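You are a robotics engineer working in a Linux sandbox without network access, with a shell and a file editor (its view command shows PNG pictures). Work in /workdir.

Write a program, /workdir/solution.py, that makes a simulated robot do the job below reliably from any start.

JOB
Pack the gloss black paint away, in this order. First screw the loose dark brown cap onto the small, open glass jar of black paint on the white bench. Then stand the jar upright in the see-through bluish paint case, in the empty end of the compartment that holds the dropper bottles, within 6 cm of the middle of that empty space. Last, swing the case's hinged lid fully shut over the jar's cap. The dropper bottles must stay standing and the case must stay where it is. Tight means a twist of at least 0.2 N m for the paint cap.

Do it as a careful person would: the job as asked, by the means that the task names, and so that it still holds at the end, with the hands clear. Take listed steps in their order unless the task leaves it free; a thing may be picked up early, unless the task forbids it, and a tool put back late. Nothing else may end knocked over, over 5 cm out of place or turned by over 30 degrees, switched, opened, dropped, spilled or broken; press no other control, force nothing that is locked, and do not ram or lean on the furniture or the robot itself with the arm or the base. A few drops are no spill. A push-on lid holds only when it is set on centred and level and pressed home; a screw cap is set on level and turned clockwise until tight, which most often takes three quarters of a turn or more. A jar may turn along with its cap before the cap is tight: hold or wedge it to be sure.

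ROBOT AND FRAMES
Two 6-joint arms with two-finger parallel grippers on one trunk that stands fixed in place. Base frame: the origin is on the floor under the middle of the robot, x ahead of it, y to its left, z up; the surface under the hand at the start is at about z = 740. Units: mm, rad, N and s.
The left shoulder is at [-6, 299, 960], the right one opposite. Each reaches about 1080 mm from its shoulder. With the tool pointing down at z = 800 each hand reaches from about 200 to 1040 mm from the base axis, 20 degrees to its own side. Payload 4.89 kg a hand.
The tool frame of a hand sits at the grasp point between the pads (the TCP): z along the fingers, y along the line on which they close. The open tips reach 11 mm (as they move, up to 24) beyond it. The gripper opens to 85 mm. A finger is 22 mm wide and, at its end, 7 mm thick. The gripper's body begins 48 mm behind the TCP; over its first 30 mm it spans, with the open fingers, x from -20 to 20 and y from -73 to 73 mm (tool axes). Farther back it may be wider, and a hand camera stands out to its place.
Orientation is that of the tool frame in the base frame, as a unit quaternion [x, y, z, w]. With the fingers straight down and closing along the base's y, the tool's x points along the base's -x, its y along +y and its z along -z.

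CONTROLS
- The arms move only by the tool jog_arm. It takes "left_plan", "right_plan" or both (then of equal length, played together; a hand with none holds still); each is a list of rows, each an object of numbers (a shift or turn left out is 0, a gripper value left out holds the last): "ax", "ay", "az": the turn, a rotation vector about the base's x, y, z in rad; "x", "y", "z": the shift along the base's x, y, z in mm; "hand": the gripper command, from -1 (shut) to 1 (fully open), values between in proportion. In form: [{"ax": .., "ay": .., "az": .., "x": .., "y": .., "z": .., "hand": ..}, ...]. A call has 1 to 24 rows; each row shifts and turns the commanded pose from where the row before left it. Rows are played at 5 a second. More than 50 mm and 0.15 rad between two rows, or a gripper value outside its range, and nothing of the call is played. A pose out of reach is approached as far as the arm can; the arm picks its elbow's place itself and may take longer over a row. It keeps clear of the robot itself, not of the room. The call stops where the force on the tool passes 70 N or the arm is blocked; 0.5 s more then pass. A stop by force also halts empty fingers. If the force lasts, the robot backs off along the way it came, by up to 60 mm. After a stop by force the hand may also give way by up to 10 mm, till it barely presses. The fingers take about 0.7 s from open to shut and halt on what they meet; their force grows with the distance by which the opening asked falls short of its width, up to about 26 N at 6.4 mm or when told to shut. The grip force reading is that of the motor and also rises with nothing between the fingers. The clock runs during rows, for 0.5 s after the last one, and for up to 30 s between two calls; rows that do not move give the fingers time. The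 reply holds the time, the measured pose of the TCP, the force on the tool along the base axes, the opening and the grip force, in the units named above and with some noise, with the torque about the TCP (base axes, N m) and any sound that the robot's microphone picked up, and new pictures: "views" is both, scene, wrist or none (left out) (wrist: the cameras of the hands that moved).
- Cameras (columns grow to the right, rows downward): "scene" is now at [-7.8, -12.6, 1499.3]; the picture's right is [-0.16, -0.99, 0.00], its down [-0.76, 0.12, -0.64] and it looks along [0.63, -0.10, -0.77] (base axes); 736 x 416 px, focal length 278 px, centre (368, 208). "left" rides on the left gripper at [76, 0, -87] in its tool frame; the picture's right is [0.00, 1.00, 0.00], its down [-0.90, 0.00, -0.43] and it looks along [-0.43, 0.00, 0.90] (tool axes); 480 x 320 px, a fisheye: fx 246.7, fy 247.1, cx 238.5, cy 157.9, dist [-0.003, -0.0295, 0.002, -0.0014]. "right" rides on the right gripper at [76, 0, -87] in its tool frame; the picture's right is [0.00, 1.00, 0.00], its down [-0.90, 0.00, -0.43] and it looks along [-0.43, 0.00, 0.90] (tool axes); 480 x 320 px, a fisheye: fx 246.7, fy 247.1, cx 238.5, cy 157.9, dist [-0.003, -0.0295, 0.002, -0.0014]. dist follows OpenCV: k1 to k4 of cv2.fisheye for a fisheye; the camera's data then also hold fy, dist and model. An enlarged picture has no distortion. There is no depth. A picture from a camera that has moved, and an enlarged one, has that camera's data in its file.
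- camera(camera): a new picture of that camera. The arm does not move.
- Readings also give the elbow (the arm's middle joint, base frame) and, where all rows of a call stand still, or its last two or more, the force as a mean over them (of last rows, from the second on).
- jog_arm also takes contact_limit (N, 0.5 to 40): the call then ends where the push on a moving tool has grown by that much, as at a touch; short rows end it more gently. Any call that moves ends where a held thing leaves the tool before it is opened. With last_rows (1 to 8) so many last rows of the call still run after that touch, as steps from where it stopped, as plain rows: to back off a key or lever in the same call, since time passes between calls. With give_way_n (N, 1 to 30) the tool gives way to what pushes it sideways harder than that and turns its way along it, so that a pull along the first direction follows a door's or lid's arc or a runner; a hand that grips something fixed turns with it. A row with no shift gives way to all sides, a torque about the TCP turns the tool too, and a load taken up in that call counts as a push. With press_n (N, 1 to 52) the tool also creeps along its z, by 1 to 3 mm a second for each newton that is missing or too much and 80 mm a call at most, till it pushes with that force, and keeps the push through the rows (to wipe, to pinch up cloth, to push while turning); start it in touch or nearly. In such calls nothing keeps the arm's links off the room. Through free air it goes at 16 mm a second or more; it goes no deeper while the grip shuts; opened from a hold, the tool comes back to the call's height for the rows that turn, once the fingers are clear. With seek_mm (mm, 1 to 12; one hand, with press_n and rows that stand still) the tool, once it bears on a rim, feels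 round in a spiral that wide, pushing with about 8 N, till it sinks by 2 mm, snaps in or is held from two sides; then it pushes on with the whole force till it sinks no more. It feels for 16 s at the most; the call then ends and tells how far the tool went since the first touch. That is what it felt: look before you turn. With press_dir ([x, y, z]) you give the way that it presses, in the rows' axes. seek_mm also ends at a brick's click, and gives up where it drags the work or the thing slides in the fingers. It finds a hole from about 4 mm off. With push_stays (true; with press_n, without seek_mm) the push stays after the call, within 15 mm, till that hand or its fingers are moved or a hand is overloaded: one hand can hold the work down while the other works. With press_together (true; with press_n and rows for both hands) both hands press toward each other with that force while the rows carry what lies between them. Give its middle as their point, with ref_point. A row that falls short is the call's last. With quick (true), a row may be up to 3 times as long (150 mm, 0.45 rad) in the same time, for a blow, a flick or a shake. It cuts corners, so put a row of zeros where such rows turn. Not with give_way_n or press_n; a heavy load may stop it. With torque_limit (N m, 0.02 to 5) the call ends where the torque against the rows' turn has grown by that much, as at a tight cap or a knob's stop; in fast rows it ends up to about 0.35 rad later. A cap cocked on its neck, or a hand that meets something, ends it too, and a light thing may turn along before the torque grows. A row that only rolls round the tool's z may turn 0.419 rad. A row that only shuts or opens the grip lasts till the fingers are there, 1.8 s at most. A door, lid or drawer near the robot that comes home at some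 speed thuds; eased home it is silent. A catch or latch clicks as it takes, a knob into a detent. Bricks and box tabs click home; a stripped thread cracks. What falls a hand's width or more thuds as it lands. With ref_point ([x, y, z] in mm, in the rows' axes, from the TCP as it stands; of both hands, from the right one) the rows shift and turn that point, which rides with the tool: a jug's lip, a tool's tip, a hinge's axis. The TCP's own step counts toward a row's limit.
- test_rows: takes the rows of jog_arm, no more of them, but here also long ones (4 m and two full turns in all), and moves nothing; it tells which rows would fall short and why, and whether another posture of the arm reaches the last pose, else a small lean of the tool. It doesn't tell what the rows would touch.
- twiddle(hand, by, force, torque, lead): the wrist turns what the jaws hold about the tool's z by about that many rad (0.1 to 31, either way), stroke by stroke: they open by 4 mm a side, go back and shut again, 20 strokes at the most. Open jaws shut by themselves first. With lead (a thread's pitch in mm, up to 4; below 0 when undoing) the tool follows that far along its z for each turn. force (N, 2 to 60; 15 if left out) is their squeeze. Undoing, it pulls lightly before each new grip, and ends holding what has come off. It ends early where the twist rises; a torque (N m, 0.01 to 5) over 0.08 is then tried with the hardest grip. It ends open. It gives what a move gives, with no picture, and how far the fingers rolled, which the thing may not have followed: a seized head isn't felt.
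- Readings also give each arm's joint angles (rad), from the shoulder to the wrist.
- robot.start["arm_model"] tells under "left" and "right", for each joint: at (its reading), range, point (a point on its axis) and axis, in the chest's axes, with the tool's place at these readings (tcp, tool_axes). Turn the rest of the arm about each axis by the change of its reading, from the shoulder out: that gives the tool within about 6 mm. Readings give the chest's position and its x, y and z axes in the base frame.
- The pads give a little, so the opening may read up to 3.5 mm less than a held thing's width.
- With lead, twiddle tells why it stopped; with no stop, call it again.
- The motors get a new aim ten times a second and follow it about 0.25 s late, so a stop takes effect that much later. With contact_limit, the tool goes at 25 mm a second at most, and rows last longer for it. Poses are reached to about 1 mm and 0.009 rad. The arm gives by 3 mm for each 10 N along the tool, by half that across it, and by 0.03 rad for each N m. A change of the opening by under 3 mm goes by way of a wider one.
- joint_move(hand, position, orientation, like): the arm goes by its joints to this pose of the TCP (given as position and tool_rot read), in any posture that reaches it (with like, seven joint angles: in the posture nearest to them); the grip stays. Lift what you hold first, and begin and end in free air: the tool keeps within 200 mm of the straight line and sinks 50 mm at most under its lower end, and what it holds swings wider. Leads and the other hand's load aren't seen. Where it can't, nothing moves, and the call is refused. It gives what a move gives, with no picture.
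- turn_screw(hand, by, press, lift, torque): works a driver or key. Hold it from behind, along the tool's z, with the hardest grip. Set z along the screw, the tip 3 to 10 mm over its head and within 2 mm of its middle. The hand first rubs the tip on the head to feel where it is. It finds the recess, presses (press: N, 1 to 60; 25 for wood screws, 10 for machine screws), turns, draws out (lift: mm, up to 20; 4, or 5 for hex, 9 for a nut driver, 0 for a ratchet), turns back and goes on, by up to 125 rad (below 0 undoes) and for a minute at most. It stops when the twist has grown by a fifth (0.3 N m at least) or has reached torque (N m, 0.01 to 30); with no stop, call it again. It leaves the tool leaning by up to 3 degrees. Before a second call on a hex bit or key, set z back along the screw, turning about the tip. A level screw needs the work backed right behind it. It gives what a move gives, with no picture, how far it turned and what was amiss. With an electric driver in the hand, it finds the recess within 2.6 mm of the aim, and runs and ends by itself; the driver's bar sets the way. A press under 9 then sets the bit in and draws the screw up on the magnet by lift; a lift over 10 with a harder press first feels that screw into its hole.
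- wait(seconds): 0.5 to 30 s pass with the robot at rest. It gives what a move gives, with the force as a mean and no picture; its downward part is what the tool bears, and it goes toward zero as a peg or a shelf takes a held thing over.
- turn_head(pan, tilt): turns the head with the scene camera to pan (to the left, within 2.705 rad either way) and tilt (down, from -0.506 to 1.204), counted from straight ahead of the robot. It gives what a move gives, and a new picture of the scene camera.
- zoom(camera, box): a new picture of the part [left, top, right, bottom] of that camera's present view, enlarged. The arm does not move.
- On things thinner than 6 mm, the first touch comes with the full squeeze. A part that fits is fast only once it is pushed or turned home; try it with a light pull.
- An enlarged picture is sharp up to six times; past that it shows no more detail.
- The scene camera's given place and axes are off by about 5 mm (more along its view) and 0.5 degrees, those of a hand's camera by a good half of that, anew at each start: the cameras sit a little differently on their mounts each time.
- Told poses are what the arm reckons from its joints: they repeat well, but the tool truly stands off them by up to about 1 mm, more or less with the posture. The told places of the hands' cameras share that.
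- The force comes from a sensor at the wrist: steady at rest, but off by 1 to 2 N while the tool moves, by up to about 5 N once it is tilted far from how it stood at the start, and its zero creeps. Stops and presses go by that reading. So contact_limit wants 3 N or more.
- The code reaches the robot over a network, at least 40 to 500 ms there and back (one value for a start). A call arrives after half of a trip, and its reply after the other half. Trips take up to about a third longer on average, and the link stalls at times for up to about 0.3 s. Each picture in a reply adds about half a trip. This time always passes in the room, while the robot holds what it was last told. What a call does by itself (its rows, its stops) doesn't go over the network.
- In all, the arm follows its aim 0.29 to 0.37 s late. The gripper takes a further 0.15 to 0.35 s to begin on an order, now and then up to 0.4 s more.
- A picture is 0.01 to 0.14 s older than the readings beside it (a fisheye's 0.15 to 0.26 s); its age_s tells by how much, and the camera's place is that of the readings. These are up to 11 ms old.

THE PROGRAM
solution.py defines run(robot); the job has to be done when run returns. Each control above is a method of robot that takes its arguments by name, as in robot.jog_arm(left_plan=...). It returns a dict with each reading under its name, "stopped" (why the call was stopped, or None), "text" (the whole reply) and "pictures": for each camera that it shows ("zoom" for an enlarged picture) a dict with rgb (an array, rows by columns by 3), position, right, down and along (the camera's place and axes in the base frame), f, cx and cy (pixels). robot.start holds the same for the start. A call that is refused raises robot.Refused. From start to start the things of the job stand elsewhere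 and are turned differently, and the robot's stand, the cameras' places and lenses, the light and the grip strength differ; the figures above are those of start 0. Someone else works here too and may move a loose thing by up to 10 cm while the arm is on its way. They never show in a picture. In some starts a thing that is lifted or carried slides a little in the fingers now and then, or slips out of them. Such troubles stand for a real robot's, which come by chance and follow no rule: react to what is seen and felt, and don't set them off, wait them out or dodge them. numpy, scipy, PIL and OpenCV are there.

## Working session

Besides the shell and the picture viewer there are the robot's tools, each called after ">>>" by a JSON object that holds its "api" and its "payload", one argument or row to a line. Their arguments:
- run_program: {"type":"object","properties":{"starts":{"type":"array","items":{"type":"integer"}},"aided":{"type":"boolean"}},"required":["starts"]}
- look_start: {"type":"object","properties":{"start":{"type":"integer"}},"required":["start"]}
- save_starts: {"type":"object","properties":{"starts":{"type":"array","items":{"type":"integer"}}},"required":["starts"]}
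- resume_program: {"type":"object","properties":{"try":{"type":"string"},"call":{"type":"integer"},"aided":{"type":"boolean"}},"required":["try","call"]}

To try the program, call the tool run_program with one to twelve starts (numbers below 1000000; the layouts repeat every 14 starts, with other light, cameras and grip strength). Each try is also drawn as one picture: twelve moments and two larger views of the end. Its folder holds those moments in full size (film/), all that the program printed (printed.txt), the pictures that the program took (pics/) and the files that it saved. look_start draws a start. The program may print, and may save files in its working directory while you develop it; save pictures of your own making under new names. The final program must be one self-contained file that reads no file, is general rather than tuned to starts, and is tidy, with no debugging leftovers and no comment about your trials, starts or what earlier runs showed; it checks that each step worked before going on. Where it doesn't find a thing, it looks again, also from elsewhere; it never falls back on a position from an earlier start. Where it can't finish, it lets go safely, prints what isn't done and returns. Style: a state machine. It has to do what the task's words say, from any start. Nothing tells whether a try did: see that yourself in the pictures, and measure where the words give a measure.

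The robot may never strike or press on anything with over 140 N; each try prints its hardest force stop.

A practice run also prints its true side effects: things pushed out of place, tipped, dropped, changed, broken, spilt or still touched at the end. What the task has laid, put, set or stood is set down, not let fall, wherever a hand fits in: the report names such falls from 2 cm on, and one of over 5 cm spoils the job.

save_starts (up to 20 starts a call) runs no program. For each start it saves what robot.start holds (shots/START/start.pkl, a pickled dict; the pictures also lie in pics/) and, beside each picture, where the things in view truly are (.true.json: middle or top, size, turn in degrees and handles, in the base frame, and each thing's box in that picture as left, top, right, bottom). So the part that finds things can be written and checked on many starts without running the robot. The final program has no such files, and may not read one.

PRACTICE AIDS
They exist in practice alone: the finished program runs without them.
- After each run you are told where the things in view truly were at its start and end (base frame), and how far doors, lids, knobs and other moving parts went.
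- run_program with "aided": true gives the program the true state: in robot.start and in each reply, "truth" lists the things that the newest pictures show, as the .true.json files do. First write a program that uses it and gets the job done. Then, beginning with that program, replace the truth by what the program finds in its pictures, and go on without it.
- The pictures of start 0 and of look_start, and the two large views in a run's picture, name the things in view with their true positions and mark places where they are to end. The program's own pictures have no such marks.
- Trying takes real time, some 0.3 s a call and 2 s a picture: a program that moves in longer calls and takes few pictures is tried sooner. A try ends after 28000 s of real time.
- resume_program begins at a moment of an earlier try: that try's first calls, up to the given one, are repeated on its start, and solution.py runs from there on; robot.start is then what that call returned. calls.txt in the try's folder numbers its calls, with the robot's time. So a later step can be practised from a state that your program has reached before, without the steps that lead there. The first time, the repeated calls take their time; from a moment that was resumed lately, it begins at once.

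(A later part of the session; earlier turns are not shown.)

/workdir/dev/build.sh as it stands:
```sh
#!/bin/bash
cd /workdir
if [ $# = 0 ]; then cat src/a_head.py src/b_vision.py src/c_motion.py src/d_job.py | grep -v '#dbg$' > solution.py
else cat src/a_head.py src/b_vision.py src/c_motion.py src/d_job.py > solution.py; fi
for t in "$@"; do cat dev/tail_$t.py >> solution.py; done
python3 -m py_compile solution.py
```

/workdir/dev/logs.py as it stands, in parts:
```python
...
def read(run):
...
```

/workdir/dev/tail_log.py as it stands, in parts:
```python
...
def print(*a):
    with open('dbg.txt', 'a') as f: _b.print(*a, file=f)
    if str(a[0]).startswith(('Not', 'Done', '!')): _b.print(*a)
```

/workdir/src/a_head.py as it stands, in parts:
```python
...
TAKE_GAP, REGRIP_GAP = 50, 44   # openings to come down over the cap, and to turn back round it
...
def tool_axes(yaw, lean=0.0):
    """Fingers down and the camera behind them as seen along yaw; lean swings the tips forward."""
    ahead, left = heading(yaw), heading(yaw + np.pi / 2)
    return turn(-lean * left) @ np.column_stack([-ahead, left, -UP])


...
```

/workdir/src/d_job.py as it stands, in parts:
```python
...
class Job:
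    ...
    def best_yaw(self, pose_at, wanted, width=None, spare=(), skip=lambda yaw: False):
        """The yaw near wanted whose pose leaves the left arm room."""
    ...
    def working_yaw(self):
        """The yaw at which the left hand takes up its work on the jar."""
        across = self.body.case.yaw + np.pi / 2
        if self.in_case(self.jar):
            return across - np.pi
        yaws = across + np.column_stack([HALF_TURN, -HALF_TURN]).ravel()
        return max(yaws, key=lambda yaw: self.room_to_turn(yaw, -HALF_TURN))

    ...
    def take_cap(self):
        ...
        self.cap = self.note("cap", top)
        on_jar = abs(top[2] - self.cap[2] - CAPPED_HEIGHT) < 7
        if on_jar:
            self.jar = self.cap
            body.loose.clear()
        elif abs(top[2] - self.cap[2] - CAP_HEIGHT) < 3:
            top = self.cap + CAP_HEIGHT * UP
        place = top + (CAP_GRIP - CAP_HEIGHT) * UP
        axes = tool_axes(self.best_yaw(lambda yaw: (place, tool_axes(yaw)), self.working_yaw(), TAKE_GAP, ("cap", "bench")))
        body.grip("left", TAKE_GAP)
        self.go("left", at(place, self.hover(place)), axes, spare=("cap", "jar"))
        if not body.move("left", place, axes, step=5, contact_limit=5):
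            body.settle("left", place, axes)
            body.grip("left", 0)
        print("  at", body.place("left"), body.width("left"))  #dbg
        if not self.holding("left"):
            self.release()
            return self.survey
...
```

>>> {"api": "run_program", "payload": {
  "starts": [4001,4002,4003,4004,4005,4006,4007,4008,4009,4010,4011,4012]
}}

```text
start 4001: the program ran to its end; ended at 214 s after 92 calls; force stops 0; side effects: none; picture: runs/023_start4001/film.png
truly, at the start (base frame, mm): paint jar middle [737.0, 180.0, 763.0], turned -17.0 degrees; paint case top [560.0, -156.0, 744.0], turned 135.0 degrees; paint case lid middle [634.0, -231.0, 948.0], turned to 100.0 degrees (shut 0.0, open 100.0)
truly, at the end (base frame, mm): paint jar middle [655.0, -67.0, 767.0], turned -115.0 degrees; paint case top [560.0, -156.0, 744.0], turned 135.0 degrees; paint case lid middle [531.0, -128.0, 826.0], turned to -0.0 degrees (shut 0.0, open 100.0); dropper bottle middle [501.0, -118.0, 784.0], turned 135.0 degrees; dropper bottle middle [482.0, -137.0, 784.0], turned 135.0 degrees; dropper bottle middle [539.0, -80.0, 784.0], turned 135.0 degrees; paint case middle [534.0, -131.0, 784.0], turned 135.0 degrees; dropper bottle middle [463.0, -156.0, 784.0], turned 135.0 degrees; dropper bottle middle [520.0, -137.0, 784.0], turned 135.0 degrees; dropper bottle middle [558.0, -61.0, 784.0], turned 135.0 degrees; dropper bottle middle [501.0, -156.0, 784.0], turned 135.0 degrees; dropper bottle middle [558.0, -99.0, 784.0], turned 135.0 degrees; dropper bottle middle [482.0, -175.0, 784.0], turned 135.0 degrees; dropper bottle middle [577.0, -80.0, 784.0], turned 135.0 degrees; dropper bottle middle [539.0, -156.0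, 784.0], turned 135.0 degrees; dropper bottle middle [558.0, -137.0, 784.0], turned 135.0 degrees
truly, parts that move: paint case lid turns from 0 (shut) to 100 (open) degrees: 100 at the start, -0 to 100 on the way, -0 at the end; airbrush trigger slides from 0 (shut) to 4 (open) mm: -0 at the start, -0 to -0 on the way, -0 at the end
! retake
Done: the capped jar stands in the shut case.

start 4002: the program ran to its end; ended at 232 s after 116 calls; force stops 0; side effects: none; picture: runs/023_start4002/film.png
truly, at the start (base frame, mm): paint jar middle [709.0, 33.0, 763.0], turned -76.0 degrees; paint case top [560.0, -156.0, 744.0], turned 135.0 degrees; paint case lid middle [634.0, -231.0, 948.0], turned to 100.0 degrees (shut 0.0, open 100.0)
truly, at the end (base frame, mm): paint jar middle [656.0, -67.0, 767.0], turned 37.0 degrees; paint case top [560.0, -156.0, 744.0], turned 135.0 degrees; paint case lid middle [531.0, -128.0, 826.0], turned to -0.0 degrees (shut 0.0, open 100.0); dropper bottle middle [501.0, -118.0, 784.0], turned 135.0 degrees; dropper bottle middle [482.0, -137.0, 784.0], turned 135.0 degrees; dropper bottle middle [539.0, -80.0, 784.0], turned 135.0 degrees; paint case middle [534.0, -131.0, 784.0], turned 135.0 degrees; dropper bottle middle [463.0, -156.0, 784.0], turned 135.0 degrees; dropper bottle middle [558.0, -61.0, 784.0], turned 135.0 degrees; dropper bottle middle [520.0, -137.0, 784.0], turned 135.0 degrees; dropper bottle middle [501.0, -156.0, 784.0], turned 135.0 degrees; dropper bottle middle [558.0, -99.0, 784.0], turned 135.0 degrees; dropper bottle middle [482.0, -175.0, 784.0], turned 135.0 degrees; dropper bottle middle [577.0, -80.0, 784.0], turned 135.0 degrees; dropper bottle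 middle [539.0, -156.0, 784.0], turned 135.0 degrees; dropper bottle middle [558.0, -137.0, 784.0], turned 135.0 degrees
truly, parts that move: paint case lid turns from 0 (shut) to 100 (open) degrees: 100 at the start, -0 to 100 on the way, -0 at the end; airbrush trigger slides from 0 (shut) to 4 (open) mm: -0 at the start, -0 to -0 on the way, -0 at the end
Done: the capped jar stands in the shut case.

start 4003: the program ran to its end; ended at 218 s after 125 calls; force stops 0; side effects: none; picture: runs/023_start4003/film.png
truly, at the start (base frame, mm): paint jar middle [456.0, 467.0, 763.0], turned -35.0 degrees; paint case lid middle [611.0, 235.0, 948.0], turned to 100.0 degrees (shut 0.0, open 100.0); dropper bottle middle [438.0, 60.0, 784.0], turned -180.0 degrees; dropper bottle middle [438.0, 87.0, 784.0], turned -180.0 degrees; dropper bottle middle [438.0, 113.0, 784.0], turned -180.0 degrees; dropper bottle middle [465.0, 113.0, 784.0], turned -180.0 degrees; dropper bottle middle [491.0, 60.0, 784.0], turned -180.0 degrees; dropper bottle middle [491.0, 87.0, 784.0], turned -180.0 degrees; dropper bottle middle [464.0, 140.0, 784.0], turned -180.0 degrees; dropper bottle middle [438.0, 167.0, 784.0], turned -180.0 degrees; dropper bottle middle [491.0, 113.0, 784.0], turned -180.0 degrees; dropper bottle middle [464.0, 167.0, 784.0], turned -180.0 degrees; dropper bottle middle [491.0, 140.0, 784.0], turned -180.0 degrees; dropper bottle middle [518.0, 60.0, 784.0], turned -180.0 degrees; dropper bottle middle [518.0, 87.0, 784.0], turned -180.0 degrees; dropper bottle middle [438.0, 194.0, 784.0], turned -180.0 degrees
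truly, at the end (base frame, mm): paint jar middle [510.0, 366.0, 767.0], turned 67.0 degrees; paint case top [506.0, 235.0, 744.0], turned 180.0 degrees; paint case lid middle [467.0, 235.0, 826.0], turned to -0.0 degrees (shut 0.0, open 100.0); dropper bottle middle [438.0, 221.0, 784.0], turned -180.0 degrees; dropper bottle middle [438.0, 194.0, 784.0], turned -180.0 degrees; dropper bottle middle [438.0, 274.0, 784.0], turned -180.0 degrees; paint case middle [471.0, 235.0, 784.0], turned 180.0 degrees; dropper bottle middle [438.0, 167.0, 784.0], turned -180.0 degrees; dropper bottle middle [438.0, 301.0, 784.0], turned -180.0 degrees; dropper bottle middle [464.0, 221.0, 784.0], turned -180.0 degrees; dropper bottle middle [464.0, 194.0, 784.0], turned -180.0 degrees; dropper bottle middle [464.0, 274.0, 784.0], turned -180.0 degrees; dropper bottle middle [464.0, 167.0, 784.0], turned -180.0 degrees; dropper bottle middle [464.0, 301.0, 784.0], turned -180.0 degrees; dropper bottle middle [491.0, 221.0, 784.0], turned -180.0 degrees; dropper bottle middle [491.0, 247.0, 784.0], turned -180.0 degrees
truly, parts that move: paint case lid turns from 0 (shut) to 100 (open) degrees: 100 at the start, -0 to 100 on the way, -0 at the end; airbrush trigger slides from 0 (shut) to 4 (open) mm: -0 at the start, -0 to -0 on the way, -0 at the end; pressure knob turns from 0 (shut) to 240 (open) degrees: 120 at the start, 120 to 120 on the way, 120 at the end
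Done: the capped jar stands in the shut case.

start 4004: the program ran to its end; ended at 172 s after 92 calls; force stops 0; side effects: none; picture: runs/023_start4004/film.png
truly, at the start (base frame, mm): paint jar middle [785.0, 10.0, 763.0], turned -99.0 degrees; paint case top [560.0, -156.0, 744.0], turned 135.0 degrees; paint case lid middle [634.0, -231.0, 948.0], turned to 100.0 degrees (shut 0.0, open 100.0); dropper bottle middle [520.0, -213.0, 784.0], turned 135.0 degrees; dropper bottle middle [501.0, -232.0, 784.0], turned 135.0 degrees; dropper bottle middle [501.0, -194.0, 784.0], turned 135.0 degrees; dropper bottle middle [539.0, -232.0, 784.0], turned 135.0 degrees; dropper bottle middle [539.0, -194.0, 784.0], turned 135.0 degrees; dropper bottle middle [482.0, -213.0, 784.0], turned 135.0 degrees; dropper bottle middle [520.0, -251.0, 784.0], turned 135.0 degrees; dropper bottle middle [558.0, -213.0, 784.0], turned 135.0 degrees; dropper bottle middle [482.0, -251.0, 784.0], turned 135.0 degrees; dropper bottle middle [482.0, -175.0, 784.0], turned 135.0 degrees; dropper bottle middle [558.0, -250.0, 784.0], turned 135.0 degrees; dropper bottle middle [558.0, -175.0, 784.0], turned 135.0 degrees; dropper bottle middle [463.0, -232.0, 784.0], turned 135.0 degrees
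truly, at the end (base frame, mm): paint jar middle [656.0, -64.0, 767.0], turned 162.0 degrees; paint case top [560.0, -156.0, 744.0], turned 135.0 degrees; paint case lid middle [531.0, -128.0, 826.0], turned to -0.0 degrees (shut 0.0, open 100.0); dropper bottle middle [501.0, -118.0, 784.0], turned 135.0 degrees; dropper bottle middle [539.0, -80.0, 784.0], turned 135.0 degrees; dropper bottle middle [482.0, -137.0, 784.0], turned 135.0 degrees; paint case middle [534.0, -131.0, 784.0], turned 135.0 degrees; dropper bottle middle [558.0, -61.0, 784.0], turned 135.0 degrees; dropper bottle middle [463.0, -156.0, 784.0], turned 135.0 degrees; dropper bottle middle [520.0, -137.0, 784.0], turned 135.0 degrees; dropper bottle middle [558.0, -99.0, 784.0], turned 135.0 degrees; dropper bottle middle [501.0, -156.0, 784.0], turned 135.0 degrees; dropper bottle middle [577.0, -80.0, 784.0], turned 135.0 degrees; dropper bottle middle [482.0, -175.0, 784.0], turned 135.0 degrees; dropper bottle middle [558.0, -137.0, 784.0], turned 135.0 degrees; dropper bottle middle [539.0, -156.0, 784.0], turned 135.0 degrees
truly, parts that move: paint case lid turns from 0 (shut) to 100 (open) degrees: 100 at the start, -0 to 100 on the way, -0 at the end; airbrush trigger slides from 0 (shut) to 4 (open) mm: -0 at the start, -0 to -0 on the way, -0 at the end
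Done: the capped jar stands in the shut case.

start 4005: the program ran to its end; ended at 184 s after 89 calls; force stops 0; side effects: none; picture: runs/023_start4005/film.png
truly, at the start (base frame, mm): paint jar middle [946.0, 215.0, 763.0], turned -149.0 degrees; paint case top [560.0, -157.0, 744.0], turned 135.0 degrees; paint case lid middle [634.0, -231.0, 948.0], turned to 100.0 degrees (shut 0.0, open 100.0)
truly, at the end (base frame, mm): paint jar middle [656.0, -66.0, 767.0], turned 113.0 degrees; paint case top [560.0, -156.0, 744.0], turned 135.0 degrees; paint case lid middle [531.0, -128.0, 826.0], turned to -0.0 degrees (shut 0.0, open 100.0); dropper bottle middle [501.0, -118.0, 784.0], turned 135.0 degrees; dropper bottle middle [539.0, -80.0, 784.0], turned 135.0 degrees; dropper bottle middle [482.0, -137.0, 784.0], turned 135.0 degrees; paint case middle [534.0, -131.0, 784.0], turned 135.0 degrees; dropper bottle middle [558.0, -61.0, 784.0], turned 135.0 degrees; dropper bottle middle [463.0, -156.0, 784.0], turned 135.0 degrees; dropper bottle middle [520.0, -137.0, 784.0], turned 135.0 degrees; dropper bottle middle [558.0, -99.0, 784.0], turned 135.0 degrees; dropper bottle middle [501.0, -156.0, 784.0], turned 135.0 degrees; dropper bottle middle [577.0, -80.0, 784.0], turned 135.0 degrees; dropper bottle middle [482.0, -175.0, 784.0], turned 135.0 degrees; dropper bottle middle [558.0, -137.0, 784.0], turned 135.0 degrees; dropper bottle middle [539.0, -156.0, 784.0], turned 135.0 degrees
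truly, parts that move: paint case lid turns from 0 (shut) to 100 (open) degrees: 100 at the start, -0 to 100 on the way, -0 at the end; airbrush trigger slides from 0 (shut) to 4 (open) mm: -0 at the start, -0 to -0 on the way, -0 at the end; pressure knob turns from 0 (shut) to 240 (open) degrees: 120 at the start, 120 to 120 on the way, 120 at the end; compressor switch turns from -14 (shut) to 14 (open) degrees: -14 at the start, -14 to -14 on the way, -14 at the end
Done: the capped jar stands in the shut case.

start 4006: the program ran to its end; ended at 168 s after 84 calls; force stops 0; side effects: none; picture: runs/023_start4006/film.png
truly, at the start (base frame, mm): paint jar middle [831.0, 339.0, 763.0], turned 157.0 degrees; paint case top [595.0, -121.0, 744.0], turned 135.0 degrees; paint case lid middle [669.0, -195.0, 948.0], turned to 100.0 degrees (shut 0.0, open 100.0)
truly, at the end (base frame, mm): paint jar middle [690.0, -29.0, 767.0], turned 60.0 degrees; paint case top [595.0, -121.0, 744.0], turned 135.0 degrees; paint case lid middle [567.0, -93.0, 826.0], turned to -0.0 degrees (shut 0.0, open 100.0); dropper bottle middle [536.0, -83.0, 784.0], turned 135.0 degrees; dropper bottle middle [574.0, -45.0, 784.0], turned 135.0 degrees; dropper bottle middle [517.0, -102.0, 784.0], turned 135.0 degrees; paint case middle [570.0, -96.0, 784.0], turned 135.0 degrees; dropper bottle middle [593.0, -26.0, 784.0], turned 135.0 degrees; dropper bottle middle [498.0, -120.0, 784.0], turned 135.0 degrees; dropper bottle middle [555.0, -101.0, 784.0], turned 135.0 degrees; dropper bottle middle [593.0, -63.0, 784.0], turned 135.0 degrees; dropper bottle middle [536.0, -120.0, 784.0], turned 135.0 degrees; dropper bottle middle [612.0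, -45.0, 784.0], turned 135.0 degrees; dropper bottle middle [517.0, -139.0, 784.0], turned 135.0 degrees; dropper bottle middle [593.0, -101.0, 784.0], turned 135.0 degrees; dropper bottle middle [574.0, -120.0, 784.0], turned 135.0 degrees
truly, parts that move: paint case lid turns from 0 (shut) to 100 (open) degrees: 100 at the start, -0 to 100 on the way, -0 at the end; pressure knob turns from 0 (shut) to 240 (open) degrees: 120 at the start, 120 to 120 on the way, 120 at the end; airbrush trigger slides from 0 (shut) to 4 (open) mm: -0 at the start, -0 to -0 on the way, -0 at the end
Done: the capped jar stands in the shut case.

start 4007: the program ran to its end; ended at 163 s after 86 calls; force stops 0; side effects: none; picture: runs/023_start4007/film.png
truly, at the start (base frame, mm): paint jar middle [692.0, 81.0, 763.0], turned 130.0 degrees; paint case top [560.0, -156.0, 744.0], turned 135.0 degrees; paint case lid middle [634.0, -231.0, 948.0], turned to 100.0 degrees (shut 0.0, open 100.0)
truly, at the end (base frame, mm): paint jar middle [655.0, -63.0, 767.0], turned 32.0 degrees; paint case top [560.0, -156.0, 744.0], turned 135.0 degrees; paint case lid middle [531.0, -128.0, 826.0], turned to -0.0 degrees (shut 0.0, open 100.0); dropper bottle middle [501.0, -118.0, 784.0], turned 135.0 degrees; dropper bottle middle [482.0, -137.0, 784.0], turned 135.0 degrees; dropper bottle middle [539.0, -80.0, 784.0], turned 135.0 degrees; paint case middle [534.0, -131.0, 784.0], turned 135.0 degrees; dropper bottle middle [463.0, -156.0, 784.0], turned 135.0 degrees; dropper bottle middle [558.0, -61.0, 784.0], turned 135.0 degrees; dropper bottle middle [520.0, -137.0, 784.0], turned 135.0 degrees; dropper bottle middle [501.0, -156.0,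 784.0], turned 135.0 degrees; dropper bottle middle [558.0, -99.0, 784.0], turned 135.0 degrees; dropper bottle middle [482.0, -175.0, 784.0], turned 135.0 degrees; dropper bottle middle [577.0, -80.0, 784.0], turned 135.0 degrees; dropper bottle middle [539.0, -156.0, 784.0], turned 135.0 degrees; dropper bottle middle [558.0, -137.0, 784.0], turned 135.0 degrees
truly, parts that move: paint case lid turns from 0 (shut) to 100 (open) degrees: 100 at the start, -0 to 100 on the way, -0 at the end; airbrush trigger slides from 0 (shut) to 4 (open) mm: -0 at the start, -0 to -0 on the way, -0 at the end; pressure knob turns from 0 (shut) to 240 (open) degrees: 120 at the start, 120 to 120 on the way, 120 at the end
Done: the capped jar stands in the shut case.

start 4008: the program ran to its end; ended at 178 s after 95 calls; force stops 0; side effects: none; picture: runs/023_start4008/film.png
truly, at the start (base frame, mm): paint jar middle [380.0, 732.0, 763.0], turned 118.0 degrees; paint case lid middle [611.0, 235.0, 948.0], turned to 100.0 degrees (shut 0.0, open 100.0)
truly, at the end (base frame, mm): paint jar middle [508.0, 368.0, 767.0], turned 20.0 degrees; paint case top [506.0, 235.0, 744.0], turned 180.0 degrees; paint case lid middle [467.0, 235.0, 826.0], turned to -0.0 degrees (shut 0.0, open 100.0); dropper bottle middle [438.0, 221.0, 784.0], turned -180.0 degrees; dropper bottle middle [438.0, 274.0, 784.0], turned -180.0 degrees; dropper bottle middle [438.0, 194.0, 784.0], turned -180.0 degrees; paint case middle [471.0, 235.0, 784.0], turned 180.0 degrees; dropper bottle middle [438.0, 301.0, 784.0], turned -180.0 degrees; dropper bottle middle [464.0, 221.0, 784.0], turned -180.0 degrees; dropper bottle middle [438.0, 167.0, 784.0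], turned -180.0 degrees; dropper bottle middle [464.0, 274.0, 784.0], turned -180.0 degrees; dropper bottle middle [464.0, 194.0, 784.0], turned -180.0 degrees; dropper bottle middle [464.0, 301.0, 784.0], turned -180.0 degrees; dropper bottle middle [464.0, 167.0, 784.0], turned -180.0 degrees; dropper bottle middle [491.0, 247.0, 784.0], turned -180.0 degrees; dropper bottle middle [491.0, 221.0, 784.0], turned -180.0 degrees
truly, parts that move: paint case lid turns from 0 (shut) to 100 (open) degrees: 100 at the start, -0 to 100 on the way, -0 at the end; airbrush trigger slides from 0 (shut) to 4 (open) mm: -0 at the start, -0 to -0 on the way, -0 at the end; pressure knob turns from 0 (shut) to 240 (open) degrees: 120 at the start, 120 to 120 on the way, 120 at the end
! slid 0.54 3.66
! retake
Done: the capped jar stands in the shut case.

start 4009: the program ran to its end; ended at 245 s after 133 calls; force stops 0; side effects: none; picture: runs/023_start4009/film.png
truly, at the start (base frame, mm): paint jar middle [636.0, 98.0, 763.0], turned -25.0 degrees; paint case top [560.0, -156.0, 744.0], turned 135.0 degrees; paint case lid middle [634.0, -231.0, 948.0], turned to 100.0 degrees (shut 0.0, open 100.0); dropper bottle middle [463.0, -156.0, 784.0], turned 135.0 degrees; dropper bottle middle [482.0, -137.0, 784.0], turned 135.0 degrees; dropper bottle middle [482.0, -175.0, 784.0], turned 135.0 degrees; dropper bottle middle [463.0, -194.0, 784.0], turned 135.0 degrees; dropper bottle middle [501.0, -156.0, 784.0], turned 135.0 degrees; dropper bottle middle [425.0, -194.0, 784.0], turned 135.0 degrees; dropper bottle middle [501.0, -118.0, 784.0], turned 135.0 degrees; dropper bottle middle [444.0, -213.0, 784.0], turned 135.0 degrees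; dropper bottle middle [501.0, -194.0, 784.0], turned 135.0 degrees; dropper bottle middle [520.0, -137.0, 784.0], turned 135.0 degrees; dropper bottle middle [482.0, -213.0, 784.0], turned 135.0 degrees; dropper bottle middle [406.0, -213.0, 784.0], turned 135.0 degrees; dropper bottle middle [463.0, -232.0, 784.0], turned 135.0 degrees
truly, at the end (base frame, mm): paint jar middle [657.0, -64.0, 767.0], turned 77.0 degrees; paint case top [560.0, -156.0, 744.0], turned 135.0 degrees; paint case lid middle [531.0, -128.0, 826.0], turned to -0.0 degrees (shut 0.0, open 100.0); dropper bottle middle [501.0, -118.0, 784.0], turned 135.0 degrees; dropper bottle middle [482.0, -137.0, 784.0], turned 135.0 degrees; dropper bottle middle [539.0, -80.0, 784.0], turned 135.0 degrees; paint case middle [534.0, -131.0, 784.0], turned 135.0 degrees; dropper bottle middle [463.0, -156.0, 784.0], turned 135.0 degrees; dropper bottle middle [558.0, -61.0, 784.0], turned 135.0 degrees; dropper bottle middle [520.0, -137.0, 784.0], turned 135.0 degrees; dropper bottle middle [501.0, -156.0, 784.0], turned 135.0 degrees; dropper bottle middle [558.0, -99.0, 784.0], turned 135.0 degrees; dropper bottle middle [482.0, -175.0, 784.0], turned 135.0 degrees; dropper bottle middle [577.0, -80.0, 784.0], turned 135.0 degrees; dropper bottle middle [539.0, -156.0, 784.0], turned 135.0 degrees; dropper bottle middle [558.0, -137.0, 784.0], turned 135.0 degrees
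truly, parts that move: paint case lid turns from 0 (shut) to 100 (open) degrees: 100 at the start, -0 to 100 on the way, -0 at the end; airbrush trigger slides from 0 (shut) to 4 (open) mm: -0 at the start, -0 to -0 on the way, -0 at the end
Done: the capped jar stands in the shut case.

start 4010: the program ran to its end; ended at 188 s after 101 calls; force stops 0; side effects: none; picture: runs/023_start4010/film.png
truly, at the start (base frame, mm): paint jar middle [448.0, 554.0, 763.0], turned 15.0 degrees; paint case lid middle [561.0, 285.0, 948.0], turned to 100.0 degrees (shut 0.0, open 100.0)
truly, at the end (base frame, mm): paint jar middle [460.0, 419.0, 767.0], turned -84.0 degrees; paint case top [456.0, 285.0, 744.0], turned 180.0 degrees; paint case lid middle [417.0, 285.0, 826.0], turned to -0.0 degrees (shut 0.0, open 100.0); dropper bottle middle [388.0, 244.0, 784.0], turned -180.0 degrees; dropper bottle middle [388.0, 217.0, 784.0], turned -180.0 degrees; dropper bottle middle [388.0, 271.0, 784.0], turned -180.0 degrees; dropper bottle middle [414.0, 244.0, 784.0], turned -180.0 degrees; dropper bottle middle [414.0, 217.0, 784.0], turned -180.0 degrees; dropper bottle middle [388.0, 163.0, 784.0], turned -180.0 degrees; dropper bottle middle [414.0, 271.0, 784.0], turned -180.0 degrees; paint case middle [421.0, 285.0, 784.0], turned 180.0 degrees; dropper bottle middle [415.0, 190.0, 784.0], turned -180.0 degrees; dropper bottle middle [388.0, 324.0, 784.0], turned -180.0 degrees; dropper bottle middle [415.0, 163.0, 784.0], turned -180.0 degrees; dropper bottle middle [388.0, 137.0, 784.0], turned -180.0 degrees; dropper bottle middle [441.0, 217.0, 784.0], turned -180.0 degrees
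truly, parts that move: paint case lid turns from 0 (shut) to 100 (open) degrees: 100 at the start, -0 to 100 on the way, -0 at the end; airbrush trigger slides from 0 (shut) to 4 (open) mm: -0 at the start, -0 to -0 on the way, -0 at the end; pressure knob turns from 0 (shut) to 240 (open) degrees: 120 at the start, 120 to 120 on the way, 120 at the end
! slid 0.48 4.9
! retake
Done: the capped jar stands in the shut case.

start 4011: the program ran to its end; ended at 163 s after 82 calls; force stops 0; side effects: none; picture: runs/023_start4011/film.png
truly, at the start (base frame, mm): paint jar middle [378.0, 614.0, 763.0], turned 149.0 degrees; paint case lid middle [561.0, 285.0, 948.0], turned to 100.0 degrees (shut 0.0, open 100.0)
truly, at the end (base frame, mm): paint jar middle [459.0, 418.0, 767.0], turned 52.0 degrees; paint case top [456.0, 285.0, 744.0], turned 180.0 degrees; paint case lid middle [417.0, 285.0, 826.0], turned to -0.0 degrees (shut 0.0, open 100.0); dropper bottle middle [388.0, 244.0, 784.0], turned -180.0 degrees; dropper bottle middle [388.0, 217.0, 784.0], turned -180.0 degrees; dropper bottle middle [388.0, 271.0, 784.0], turned -180.0 degrees; dropper bottle middle [414.0, 244.0, 784.0], turned -180.0 degrees; dropper bottle middle [414.0, 217.0, 784.0], turned -180.0 degrees; dropper bottle middle [388.0, 163.0, 784.0], turned -180.0 degrees; dropper bottle middle [414.0, 271.0, 784.0], turned -180.0 degrees; paint case middle [421.0, 285.0, 784.0], turned 180.0 degrees; dropper bottle middle [414.0, 190.0, 784.0], turned -180.0 degrees; dropper bottle middle [388.0, 324.0, 784.0], turned -180.0 degrees; dropper bottle middle [415.0, 163.0, 784.0], turned -180.0 degrees; dropper bottle middle [388.0, 137.0, 784.0],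 turned -180.0 degrees; dropper bottle middle [441.0, 217.0, 784.0], turned -180.0 degrees
truly, parts that move: paint case lid turns from 0 (shut) to 100 (open) degrees: 100 at the start, -0 to 100 on the way, -0 at the end; airbrush trigger slides from 0 (shut) to 4 (open) mm: -0 at the start, -0 to -0 on the way, -0 at the end; pressure knob turns from 0 (shut) to 240 (open) degrees: 120 at the start, 120 to 120 on the way, 120 at the end
Done: the capped jar stands in the shut case.

start 4012: the program ran to its end; ended at 237 s after 93 calls; force stops 0; side effects: none; picture: runs/023_start4012/film.png
truly, at the start (base frame, mm): paint jar middle [407.0, 756.0, 763.0], turned -73.0 degrees; paint case lid middle [611.0, 235.0, 948.0], turned to 100.0 degrees (shut 0.0, open 100.0)
truly, at the end (base frame, mm): paint jar middle [508.0, 365.0, 767.0], turned -172.0 degrees; paint case top [506.0, 235.0, 744.0], turned 180.0 degrees; paint case lid middle [467.0, 235.0, 826.0], turned to -0.0 degrees (shut 0.0, open 100.0); dropper bottle middle [438.0, 221.0, 784.0], turned -180.0 degrees; dropper bottle middle [438.0, 194.0, 784.0], turned -180.0 degrees; dropper bottle middle [438.0, 274.0, 784.0], turned -180.0 degrees; paint case middle [471.0, 235.0, 784.0], turned 180.0 degrees; dropper bottle middle [438.0, 167.0, 784.0], turned -180.0 degrees; dropper bottle middle [438.0, 301.0, 784.0], turned -180.0 degrees; dropper bottle middle [464.0, 221.0, 784.0], turned -180.0 degrees; dropper bottle middle [464.0, 194.0, 784.0], turned -180.0 degrees; dropper bottle middle [464.0, 274.0, 784.0], turned -180.0 degrees; dropper bottle middle [464.0, 167.0, 784.0], turned -180.0 degrees; dropper bottle middle [464.0, 301.0, 784.0],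 turned -180.0 degrees; dropper bottle middle [491.0, 221.0, 784.0], turned -180.0 degrees; dropper bottle middle [491.0, 247.0, 784.0], turned -180.0 degrees
truly, parts that move: paint case lid turns from 0 (shut) to 100 (open) degrees: 100 at the start, -0 to 100 on the way, -0 at the end; airbrush trigger slides from 0 (shut) to 4 (open) mm: -0 at the start, -0 to -0 on the way, -0 at the end; pressure knob turns from 0 (shut) to 240 (open) degrees: 120 at the start, 120 to 120 on the way, 120 at the end; compressor switch turns from -14 (shut) to 14 (open) degrees: -14 at the start, -14 to -14 on the way, -14 at the end
! seek [ -1.04   2.8  -11.2 ]
Done: the capped jar stands in the shut case.
```

```bash
cd /workdir && for s in 4012 4001 4009 4003; do echo "== $s"; grep -v "case score\|rim \|free " runs/023_start$s/dbg.txt; done; grep -h "twist\|press True\|moved" runs/023*/dbg.txt | sort | awk '{print}' | cut -c1-70 | paste - - 
```

```text
== 4012
find_case 0.0
measure_case 4.7
  case [504.7 233.4   0. ] -0.006 [505.6 365.4 744. ]
survey 14.2
  things [([-14.0, 472.0], True), ([-103.0, 524.0], False), ([127.0, 625.0], False)]
calibrate 23.9
  shift [-2.19 -0.6   0.97]
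  jar [406.81 756.64 740.  ] case [506.9 232.5   0. ] -0.007
take_cap 33.4
  cap [499.77265295 710.37396886 756.89778628]
  at [499.3 709.9 767.2] 32.8
set_cap 59.9
  jar [406.84714295 756.58163156 770.71328548] slide 0.44 -0.62 32.8
  err [-0.84 -0.3   3.2 ]
  touch True [-0.44 -0.1  -1.3 ] 32.8
! seek [ -1.04   2.8  -11.2 ]
screw_cap 96.4
  stroke 0.0 3.14 None [406.8 759.5 800.9] [-0.09, -0.31, 0.04] 32.8
  stroke 0.0 3.14 None [406.9 759.9 800.7] [0.06, 0.01, 0.09] 32.8
  sunk 2.2 800.8
check_case 118.9
  moved [2.1 2.2]
carry_jar 125.1
tighten 144.3
  hold 33.3
  twist 0.32 0.29 [-0.15, -0.05, -0.51] 32.8 33.3
stand_jar 168.9
  down [507.9 364.4 805.8] -2.3
  stands [507.7753907  365.01453331 794.52363101]
shut_lid 193.8
  v -100 40
  out click
press_lid 225.1
  press True 1.1 None
Done: the capped jar stands in the shut case.
== 4001
find_case 0.0
measure_case 3.9
  case [ 559.8 -161.1    0. ] -0.791 [655.1 -66.9 744. ]
survey 11.5
  things [([-15.0, 469.0], True), ([-115.0, 366.0], False), ([106.0, 552.0], False)]
calibrate 20.8
  shift [ 1.17  0.4  -2.54]
  jar [736.35 179.99 740.  ] case [ 559.1 -159.9    0. ] -0.791
take_cap 29.9
  cap [890.57897731 184.06825991 756.58268383]
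  at [890.8 183.8 766.7] 32.8
set_cap 51.6
  jar [736.53669715 179.9657426  771.10266879] slide 0.26 -0.27 32.8
  err [-0.01 -0.14  4.1 ]
  touch True [  0.39  -0.34 -15.1 ] 32.8
retake_cap 63.4
! retake
take_cap 67.2
  cap [737.10789444 180.60030136 792.12105938]
  at [737.3 180.5 801.3] 32.8
screw_cap 78.7
  stroke 0.0 3.14 None [737.8 179.9 799.1] [0.03, 0.2, 0.04] 32.8
  stroke 0.0 3.14 None [738.7 179.2 798.1] [-0.02, 0.27, 0.07] 32.8
  sunk 3.1 798.2
check_case 99.7
  moved [2.8 2.3]
carry_jar 104.6
tighten 123.3
  hold 33.3
  twist 0.33 0.31 [0.05, -0.08, -0.27] 32.8 33.3
stand_jar 145.9
  down [654.9 -66.3 801.8] 1.7
  stands [654.46273396 -66.29743389 794.15906163]
shut_lid 171.0
  v -70 40
  out click
press_lid 202.2
  press True 0.4 None
Done: the capped jar stands in the shut case.
== 4009
find_case 0.0
measure_case 3.5
  case [ 563.8 -159.7    0. ] -0.786 [658.6 -65.1 744. ]
survey 10.9
  things [([-13.0, 471.0], True), ([-127.0, 232.0], False)]
calibrate 19.6
  shift [ 1.81 -1.03 -0.74]
  jar [636.43  98.14 740.  ] case [ 561.9 -159.     0. ] -0.786
take_cap 26.9
  cap [891.67082821 183.85141365 756.22153578]
  at [890.8 183.3 766.3] 33.2
set_cap 47.8
  jar [636.38378839  98.23685798 770.90291151] slide 0.3 -0.23 33.2
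  err [ 0.18 -0.05  3.2 ]
  touch True [  0.28   0.05 -10.8 ] 33.2
screw_cap 58.3
  stroke 0.0 0.7 None [636.5  97.6 802. ] [0.03, 0.08, 0.03] 33.2
  stroke 0.0 0.7 None [637.   97.6 801.8] [0.12, 0.01, 0.07] 32.8
  stroke 0.0 0.7 None [637.   97.7 800.7] [0.11, 0.01, 0.02] 32.3
  stroke 0.0 0.7 None [637.1  97.4 799.9] [0.2, 0.07, 0.05] 32.8
  stroke 0.0 0.7 None [637.5  97.4 798.9] [0.03, -0.04, 0.04] 32.8
  stroke 0.0 0.7 None [637.7  97.4 798.9] [0.02, 0.02, 0.04] 32.8
  stroke 0.0 0.7 None [637.7  97.4 798.8] [0.0, -0.01, 0.09] 32.8
  stroke 0.0 0.7 None [638.2  96.7 799.5] [0.07, 0.12, 0.09] 32.8
  stroke 0.0 0.7 None [639.1  96.7 799.4] [0.0, 0.04, 0.09] 33.2
  sunk 3.0 799.5
check_case 139.5
  moved [3.3 4.3]
carry_jar 143.6
tighten 162.6
  hold 32.8
  twist 0.32 0.29 [0.06, 0.2, -0.11] 33.2 32.8
stand_jar 182.9
  down [657.3 -64.3 803.2] 0.3
  stands [658.24325898 -64.37809838 794.08492466]
shut_lid 205.9
  v -70 40
  out click
press_lid 234.4
  press True 0.6 None
Done: the capped jar stands in the shut case.
== 4003
find_case 0.0
measure_case 4.1
  case [510.7 233.4   0. ] -0.002 [511.  365.4 744. ]
survey 11.3
  things [([-12.0, 468.0], True), ([-52.0, 228.0], False)]
calibrate 19.2
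  shift [ 1.29 -0.25 -3.72]
  jar [455.56 465.14 740.  ] case [509.2 233.2   0. ] -0.002
take_cap 28.3
  cap [499.90660142 707.94321483 756.48448163]
  at [499.6 707.9 766.5] 33.1
set_cap 42.9
  jar [455.56707209 465.17642022 771.13989876] slide 0.52 -0.54 33.1
  err [ 0.15 -0.24  3.7 ]
  touch True [  0.35  -0.34 -11.3 ] 32.7
screw_cap 56.2
  stroke 0.0 0.7 None [456.  465.  801.5] [-0.12, 0.14, 0.07] 32.7
  stroke 0.0 0.7 None [456.1 465.1 801.2] [-0.05, 0.07, 0.03] 32.7
  stroke 0.0 0.7 None [455.9 465.2 800.1] [-0.04, 0.02, 0.03] 32.3
  stroke 0.0 0.7 None [456.3 465.4 799.7] [-0.07, 0.08, 0.04] 32.3
  stroke 0.0 0.7 None [456.7 465.5 798.5] [-0.08, 0.12, 0.06] 32.7
  stroke 0.0 0.7 None [457.4 465.6 798.8] [-0.05, 0.06, 0.07] 32.7
  stroke 0.0 0.7 None [457.8 465.7 799.9] [-0.06, 0.01, 0.04] 32.7
  stroke 0.0 0.7 None [457.6 465.6 798.7] [-0.06, 0.05, 0.06] 33.1
  stroke 0.0 0.7 None [458.3 466.3 798.9] [-0.04, -0.03, 0.03] 33.1
  sunk 3.2 799.0
check_case 116.7
  moved [1.7 2.1]
carry_jar 122.0
tighten 140.4
  hold 33.1
  twist 0.32 0.28 [-0.02, -0.07, -0.29] 33.1 33.1
stand_jar 160.1
  down [509.3 365.3 802.7] 0.8
  stands [509.37207067 364.56705588 794.12604616]
shut_lid 181.7
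  v -100 40
  out click
press_lid 208.5
  press True 0.8 None
Done: the capped jar stands in the shut case.
  moved [1.2 2.5]	  moved [1.7 2.1]
  moved [2.1 1.5]	  moved [2.1 2.2]
  moved [2.5 2.2]	  moved [2.7 2.6]
  moved [2.8 2.3]	  moved [3.1 2.2]
  moved [3.1 3.1]	  moved [3.3 4.3]
  moved [5.8 7.6]	  moved [7.4 5.3]
  press True -0.1 None	  press True 0.2 None
  press True 0.4 None	  press True 0.4 None
  press True 0.6 None	  press True 0.6 None
  press True 0.6 None	  press True 0.6 None
  press True 0.8 None	  press True 0.9 None
  press True 0.9 None	  press True 1.1 None
  twist 0.32 0.28 [-0.02, -0.07, -0.29] 33.1 33.1	  twist 0.32 0.29 [-0.15, -0.05, -0.51] 32.8 33.3
  twist 0.32 0.29 [0.06, 0.2, -0.11] 33.2 32.8	  twist 0.32 0.3 [0.05, 0.28, 0.18] 32.7 32.4
  twist 0.32 0.3 [0.19, -0.31, -0.64] 32.8 33.2	  twist 0.32 0.31 [-0.08, 0.19, -0.25] 32.9 33.2
  twist 0.32 0.32 [0.17, -0.02, -0.25] 32.8 33.2	  twist 0.32 0.33 [0.03, 0.19, -0.34] 32.4 33.2
  twist 0.32 0.34 [-0.16, -0.12, -0.53] 32.8 33.2	  twist 0.33 0.31 [0.0, -0.03, -0.39] 32.7 33.3
  twist 0.33 0.31 [0.05, -0.08, -0.27] 32.8 33.3	  twist 0.33 0.32 [-0.04, 0.45, 0.08] 32.8 33.3
```

View /workdir/runs/023_start4012/film.png

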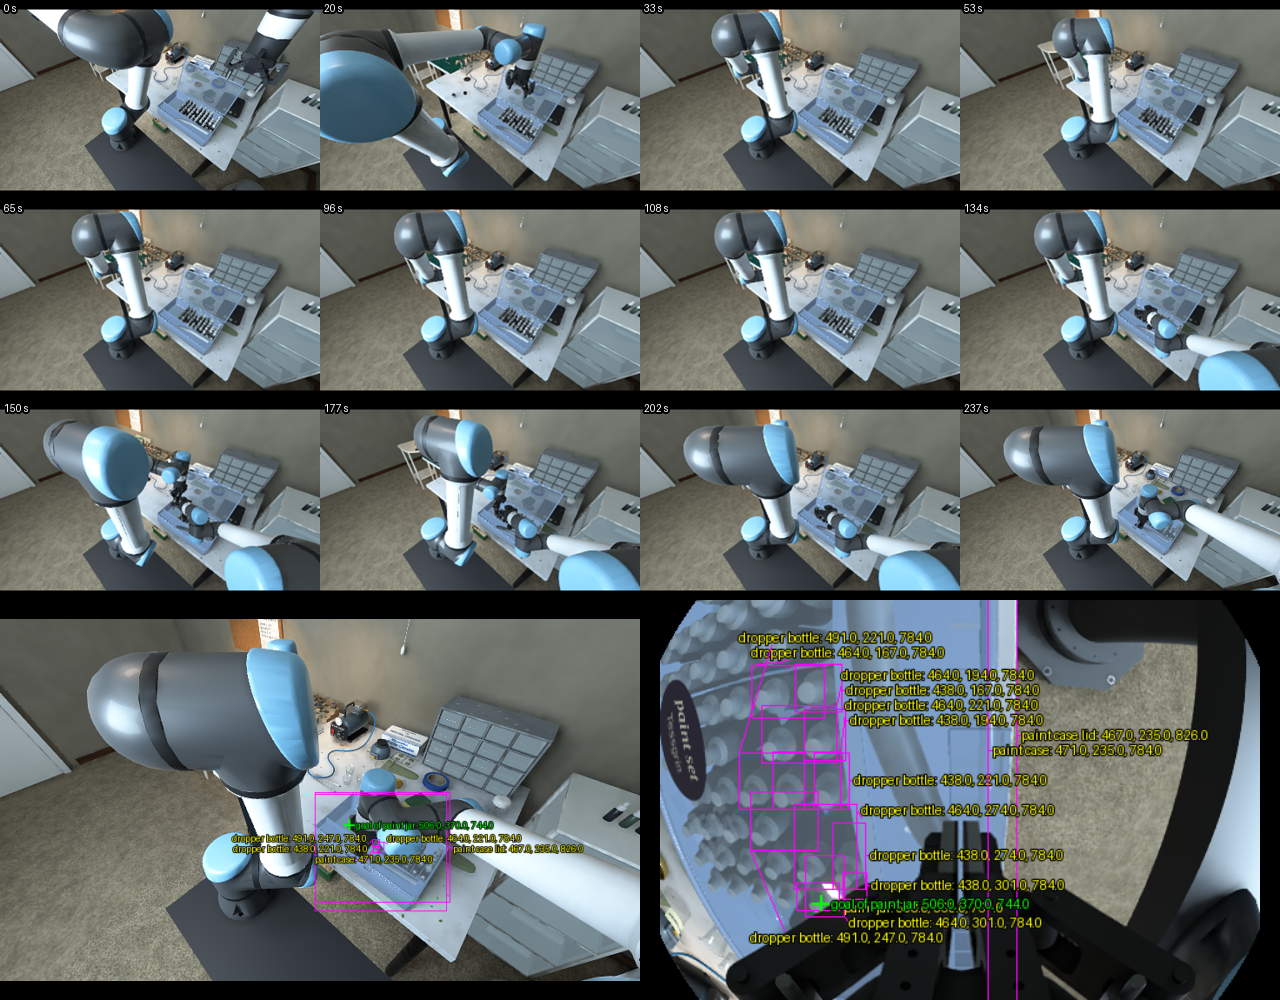

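```bash
cd /workdir && grep -n "zoom" runs/023_start4012/calls.txt | tail -2 | cut -c1-200; cp solution.py /tmp/solution_log.py; cat > solution.py <<'E'
def run(robot):
    r = robot.camera(camera="left")
    for t in r["truth"]:
        if t["name"] in ("paint cap", "paint jar"): print(t)
E
```

```text
31:31 64.2 s zoom
81:81 195.0 s zoom
```

>>> {"api": "resume_program", "payload": {
  "try": "023_start4012",
  "call": 81,
  "aided": true
}}

```text
start 4012: the program ran to its end; ended at 196 s after 1 calls; force stops 0; side effects: none; picture: runs/024_start4012/film.png
truly, at the start (base frame, mm): paint jar middle [407.0, 756.0, 763.0], turned -73.0 degrees; paint case lid middle [611.0, 235.0, 948.0], turned to 100.0 degrees (shut 0.0, open 100.0)
truly, at the end (base frame, mm): paint case top [506.0, 235.0, 744.0], turned 180.0 degrees; paint case lid middle [611.0, 235.0, 948.0], turned to 100.0 degrees (shut 0.0, open 100.0); paint cap middle [508.0, 365.0, 786.0], turned -89.0 degrees; dropper bottle middle [464.0, 301.0, 784.0], turned -180.0 degrees; dropper bottle middle [438.0, 301.0, 784.0], turned -180.0 degrees; dropper bottle middle [464.0, 274.0, 784.0], turned -180.0 degrees; dropper bottle middle [438.0, 274.0, 784.0], turned -180.0 degrees; dropper bottle middle [491.0, 301.0, 784.0], turned -180.0 degrees; dropper bottle middle [491.0, 274.0, 784.0], turned -180.0 degrees; dropper bottle middle [491.0, 247.0, 784.0], turned -180.0 degrees; dropper bottle middle [518.0, 301.0, 784.0], turned -180.0 degrees; dropper bottle middle [518.0, 274.0, 784.0], turned -180.0 degrees; paint case middle [471.0, 235.0, 784.0], turned 180.0 degrees; dropper bottle middle [464.0, 221.0, 784.0], turned -180.0 degrees; dropper bottle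 middle [438.0, 221.0, 784.0], turned -180.0 degrees; dropper bottle middle [518.0, 247.0, 784.0], turned -180.0 degrees
truly, parts that move: paint case lid turns from 0 (shut) to 100 (open) degrees: 100 at the start, 100 to 100 on the way, 100 at the end; pressure knob turns from 0 (shut) to 240 (open) degrees: 120 at the start, 120 to 120 on the way, 120 at the end
{'name': 'paint jar', 'centre': [508.0, 365.0, 767.0], 'size': [34.0, 34.0, 47.0], 'yaw': -172.0, 'tilt': 0, 'foot_top_z': [744.0, 791.0]}
{'name': 'paint cap', 'centre': [508.0, 365.0, 786.0], 'size': [33.0, 33.0, 17.0], 'yaw': -89.0, 'tilt': 0, 'foot_top_z': [777.0, 794.0]}
```

```bash
cd /workdir && dev/build.sh && wc -l solution.py && awk 'length>120{print FILENAME": "FNR": "length}' solution.py; grep -n "print\|dbg\|truth\|open(" solution.py; python3 - <<'E'
import ast,re,collections
s=open('/workdir/solution.py').read(); t=ast.parse(s)
words=collections.Counter(re.findall(r'[A-Za-z_]\w*',s))
for n in ast.walk(t):
    if isinstance(n,(ast.FunctionDef,ast.ClassDef)) and words[n.name]<2: print('unused def',n.name)
    if isinstance(n,ast.FunctionDef):
        st={x.id for x in ast.walk(n) if isinstance(x,ast.Name) and isinstance(x.ctx,ast.Store)}|{a.arg for a in n.args.args}
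        ld={x.id for x in ast.walk(n) if isinstance(x,ast.Name) and isinstance(x.ctx,ast.Load)}
        for v in st-ld-{'_','self'}: print('unused var',n.name,v)
for n in t.body:
    if isinstance(n,ast.Assign):
        for x in ast.walk(n.targets[0]):
            if isinstance(x,ast.Name) and words[x.id]<2: print('unused const',x.id)
E
grep -n "#" solution.py
```

```text
1036 solution.py
solution.py: 816: 124
591:            print("Done: the capped jar stands in the shut case.")
594:            print(f"Not done: {', '.join(self.to_do)} ({trouble}).")
731:            print("The hands could not be cleared.")
17:# The jar and its cap.
20:NECK_BORE, NECK_FOOT = 11.85, 31.0      # inner radius of the neck, and the height where it begins
22:BROWN = 0.25                    # log of red over blue by which the cap stands out from the bench
23:SEAT_DEPTH = 11.0               # how far the cap drops over the neck before its thread takes
24:TIGHT_TWIST = 0.32              # N m, comfortably above the 0.2 asked for
26:# The case, from the middle of its bottle compartment: u toward the hinge, v to the left.
29:POCKET = (-74.0, 80.0), (80.0, 186.0)           # u and v of the empty end, between walls and bottles
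32:# The hands.
33:FINGER_TIP = 23.5               # reach of the nearly shut tips beyond the TCP
34:CAP_GRIP = 26.5                 # height of the TCP over the rim of a held cap
35:CAMERA_OUT, CAMERA_BACK = 76.0, 87.0    # the hand camera's place: off the tool's axis, and behind the TCP
36:HOVER = BENCH + 85              # TCP height at which a held cap just clears the jar
37:HANG = CAPPED_HEIGHT - CAP_HEIGHT + CAP_GRIP    # height of the TCP over the foot of a jar held by its cap
38:CASE_HOVER = CASE_RIM + 40      # TCP height at which the empty fingers clear the case
39:TAKE_GAP, REGRIP_GAP = 50, 44   # openings to come down over the cap, and to turn back round it
42:VIEWS = [(-64, 400), (-150, 380), (-20, 170), (-64, 580), (30, 330), (-64, -330)]   # u, v of the TCP
54:# ---------------------------------------------------------------- geometry
123:# ---------------------------------------------------------------- pictures
345:# ---------------------------------------------------------------- arms
414:        self.loose = {}             # the middle of the top of the jar and of the cap, while they stand free
415:        self.load = 0.0             # how far what the left hand carries reaches beyond its TCP
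565:# ---------------------------------------------------------------- the job
572:        self.shift = None               # correction of the left camera's told place, in tool axes
573:        self.case_view = None           # the picture that the case was measured in, and the tool's axes then
574:        self.jar = self.cap = None      # where they last stood: the spot of the floor under their middle
575:        self.spot = None                # the middle of the case's empty end, on its floor
576:        self.misses = []                # places where a close look did not show what was expected
577:        self.held = self.held_edges = None      # the held cap's rim in the tool frame, and how it looked
596:    # ---- helpers
733:    # ---- states
979:        if self.set_down(CASE_FLOOR) > 3.5:     # held so deep, the fingers may have rubbed on the glass
```

```bash
cd /workdir && python3 - <<'E'
p='src/d_job.py'; s=open(p).read()
s=s.replace('''        axes = tool_axes(self.best_yaw(lambda yaw: (place, tool_axes(yaw)), self.working_yaw(), TAKE_GAP, ("cap", "bench")))
''','''        yaw = self.best_yaw(lambda yaw: (place, tool_axes(yaw)), self.working_yaw(), TAKE_GAP, ("cap", "bench"))
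        axes = tool_axes(yaw)
''')
open(p,'w').write(s)
E
dev/build.sh && awk 'length>120' solution.py; md5sum solution.py; sed -n 578,596p solution.py; sed -n 800,832p solution.py
```

```text
5aaf95d6b476d0f9ed07e562be2f587a  solution.py
        self.to_do = ["screw the cap on tight", "stand the jar in the case", "shut the lid"]

    def run(self):
        state, visits = self.find_case, Counter()
        try:
            while state:
                visits[state] += 1
                if visits[state] > 8:
                    raise Trouble(f"step {state.__name__} keeps failing")
                try:
                    state = state()
                except Slipped:
                    state, self.body.load = self.survey, 0.0
            print("Done: the capped jar stands in the shut case.")
        except Trouble as trouble:
            self.let_go()
            print(f"Not done: {', '.join(self.to_do)} ({trouble}).")

    # ---- helpers
        return self.take_cap

    def take_cap(self):
        """Take the cap by its upper part, be it loose or on the jar, and note how it sits in the fingers."""
        body = self.body
        top = see_cap(self.look_down(self.cap, self.working_yaw()), self.cap)
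        if top is None:
            return self.missed(self.cap, self.survey)
        self.cap = self.note("cap", top)
        on_jar = abs(top[2] - self.cap[2] - CAPPED_HEIGHT) < 7
        if on_jar:
            self.jar = self.cap
            body.loose.clear()
        elif abs(top[2] - self.cap[2] - CAP_HEIGHT) < 3:
            top = self.cap + CAP_HEIGHT * UP
        place = top + (CAP_GRIP - CAP_HEIGHT) * UP
        yaw = self.best_yaw(lambda yaw: (place, tool_axes(yaw)), self.working_yaw(), TAKE_GAP, ("cap", "bench"))
        axes = tool_axes(yaw)
        body.grip("left", TAKE_GAP)
        self.go("left", at(place, self.hover(place)), axes, spare=("cap", "jar"))
        if not body.move("left", place, axes, step=5, contact_limit=5):
            body.settle("left", place, axes)
            body.grip("left", 0)
        if not self.holding("left"):
            self.release()
            return self.survey
        body.loose.pop("cap", None)
        self.held = axes.T @ (top - CAP_HEIGHT * UP - body.place("left")) * [1, 0, 1]
        self.held_edges = cap_edges(self.picture("left"), body.place("left"))
        if on_jar:
            return self.carry_jar if self.in_case(top) else self.screw_cap
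        body.load = CAP_GRIP
        self.rise()
```

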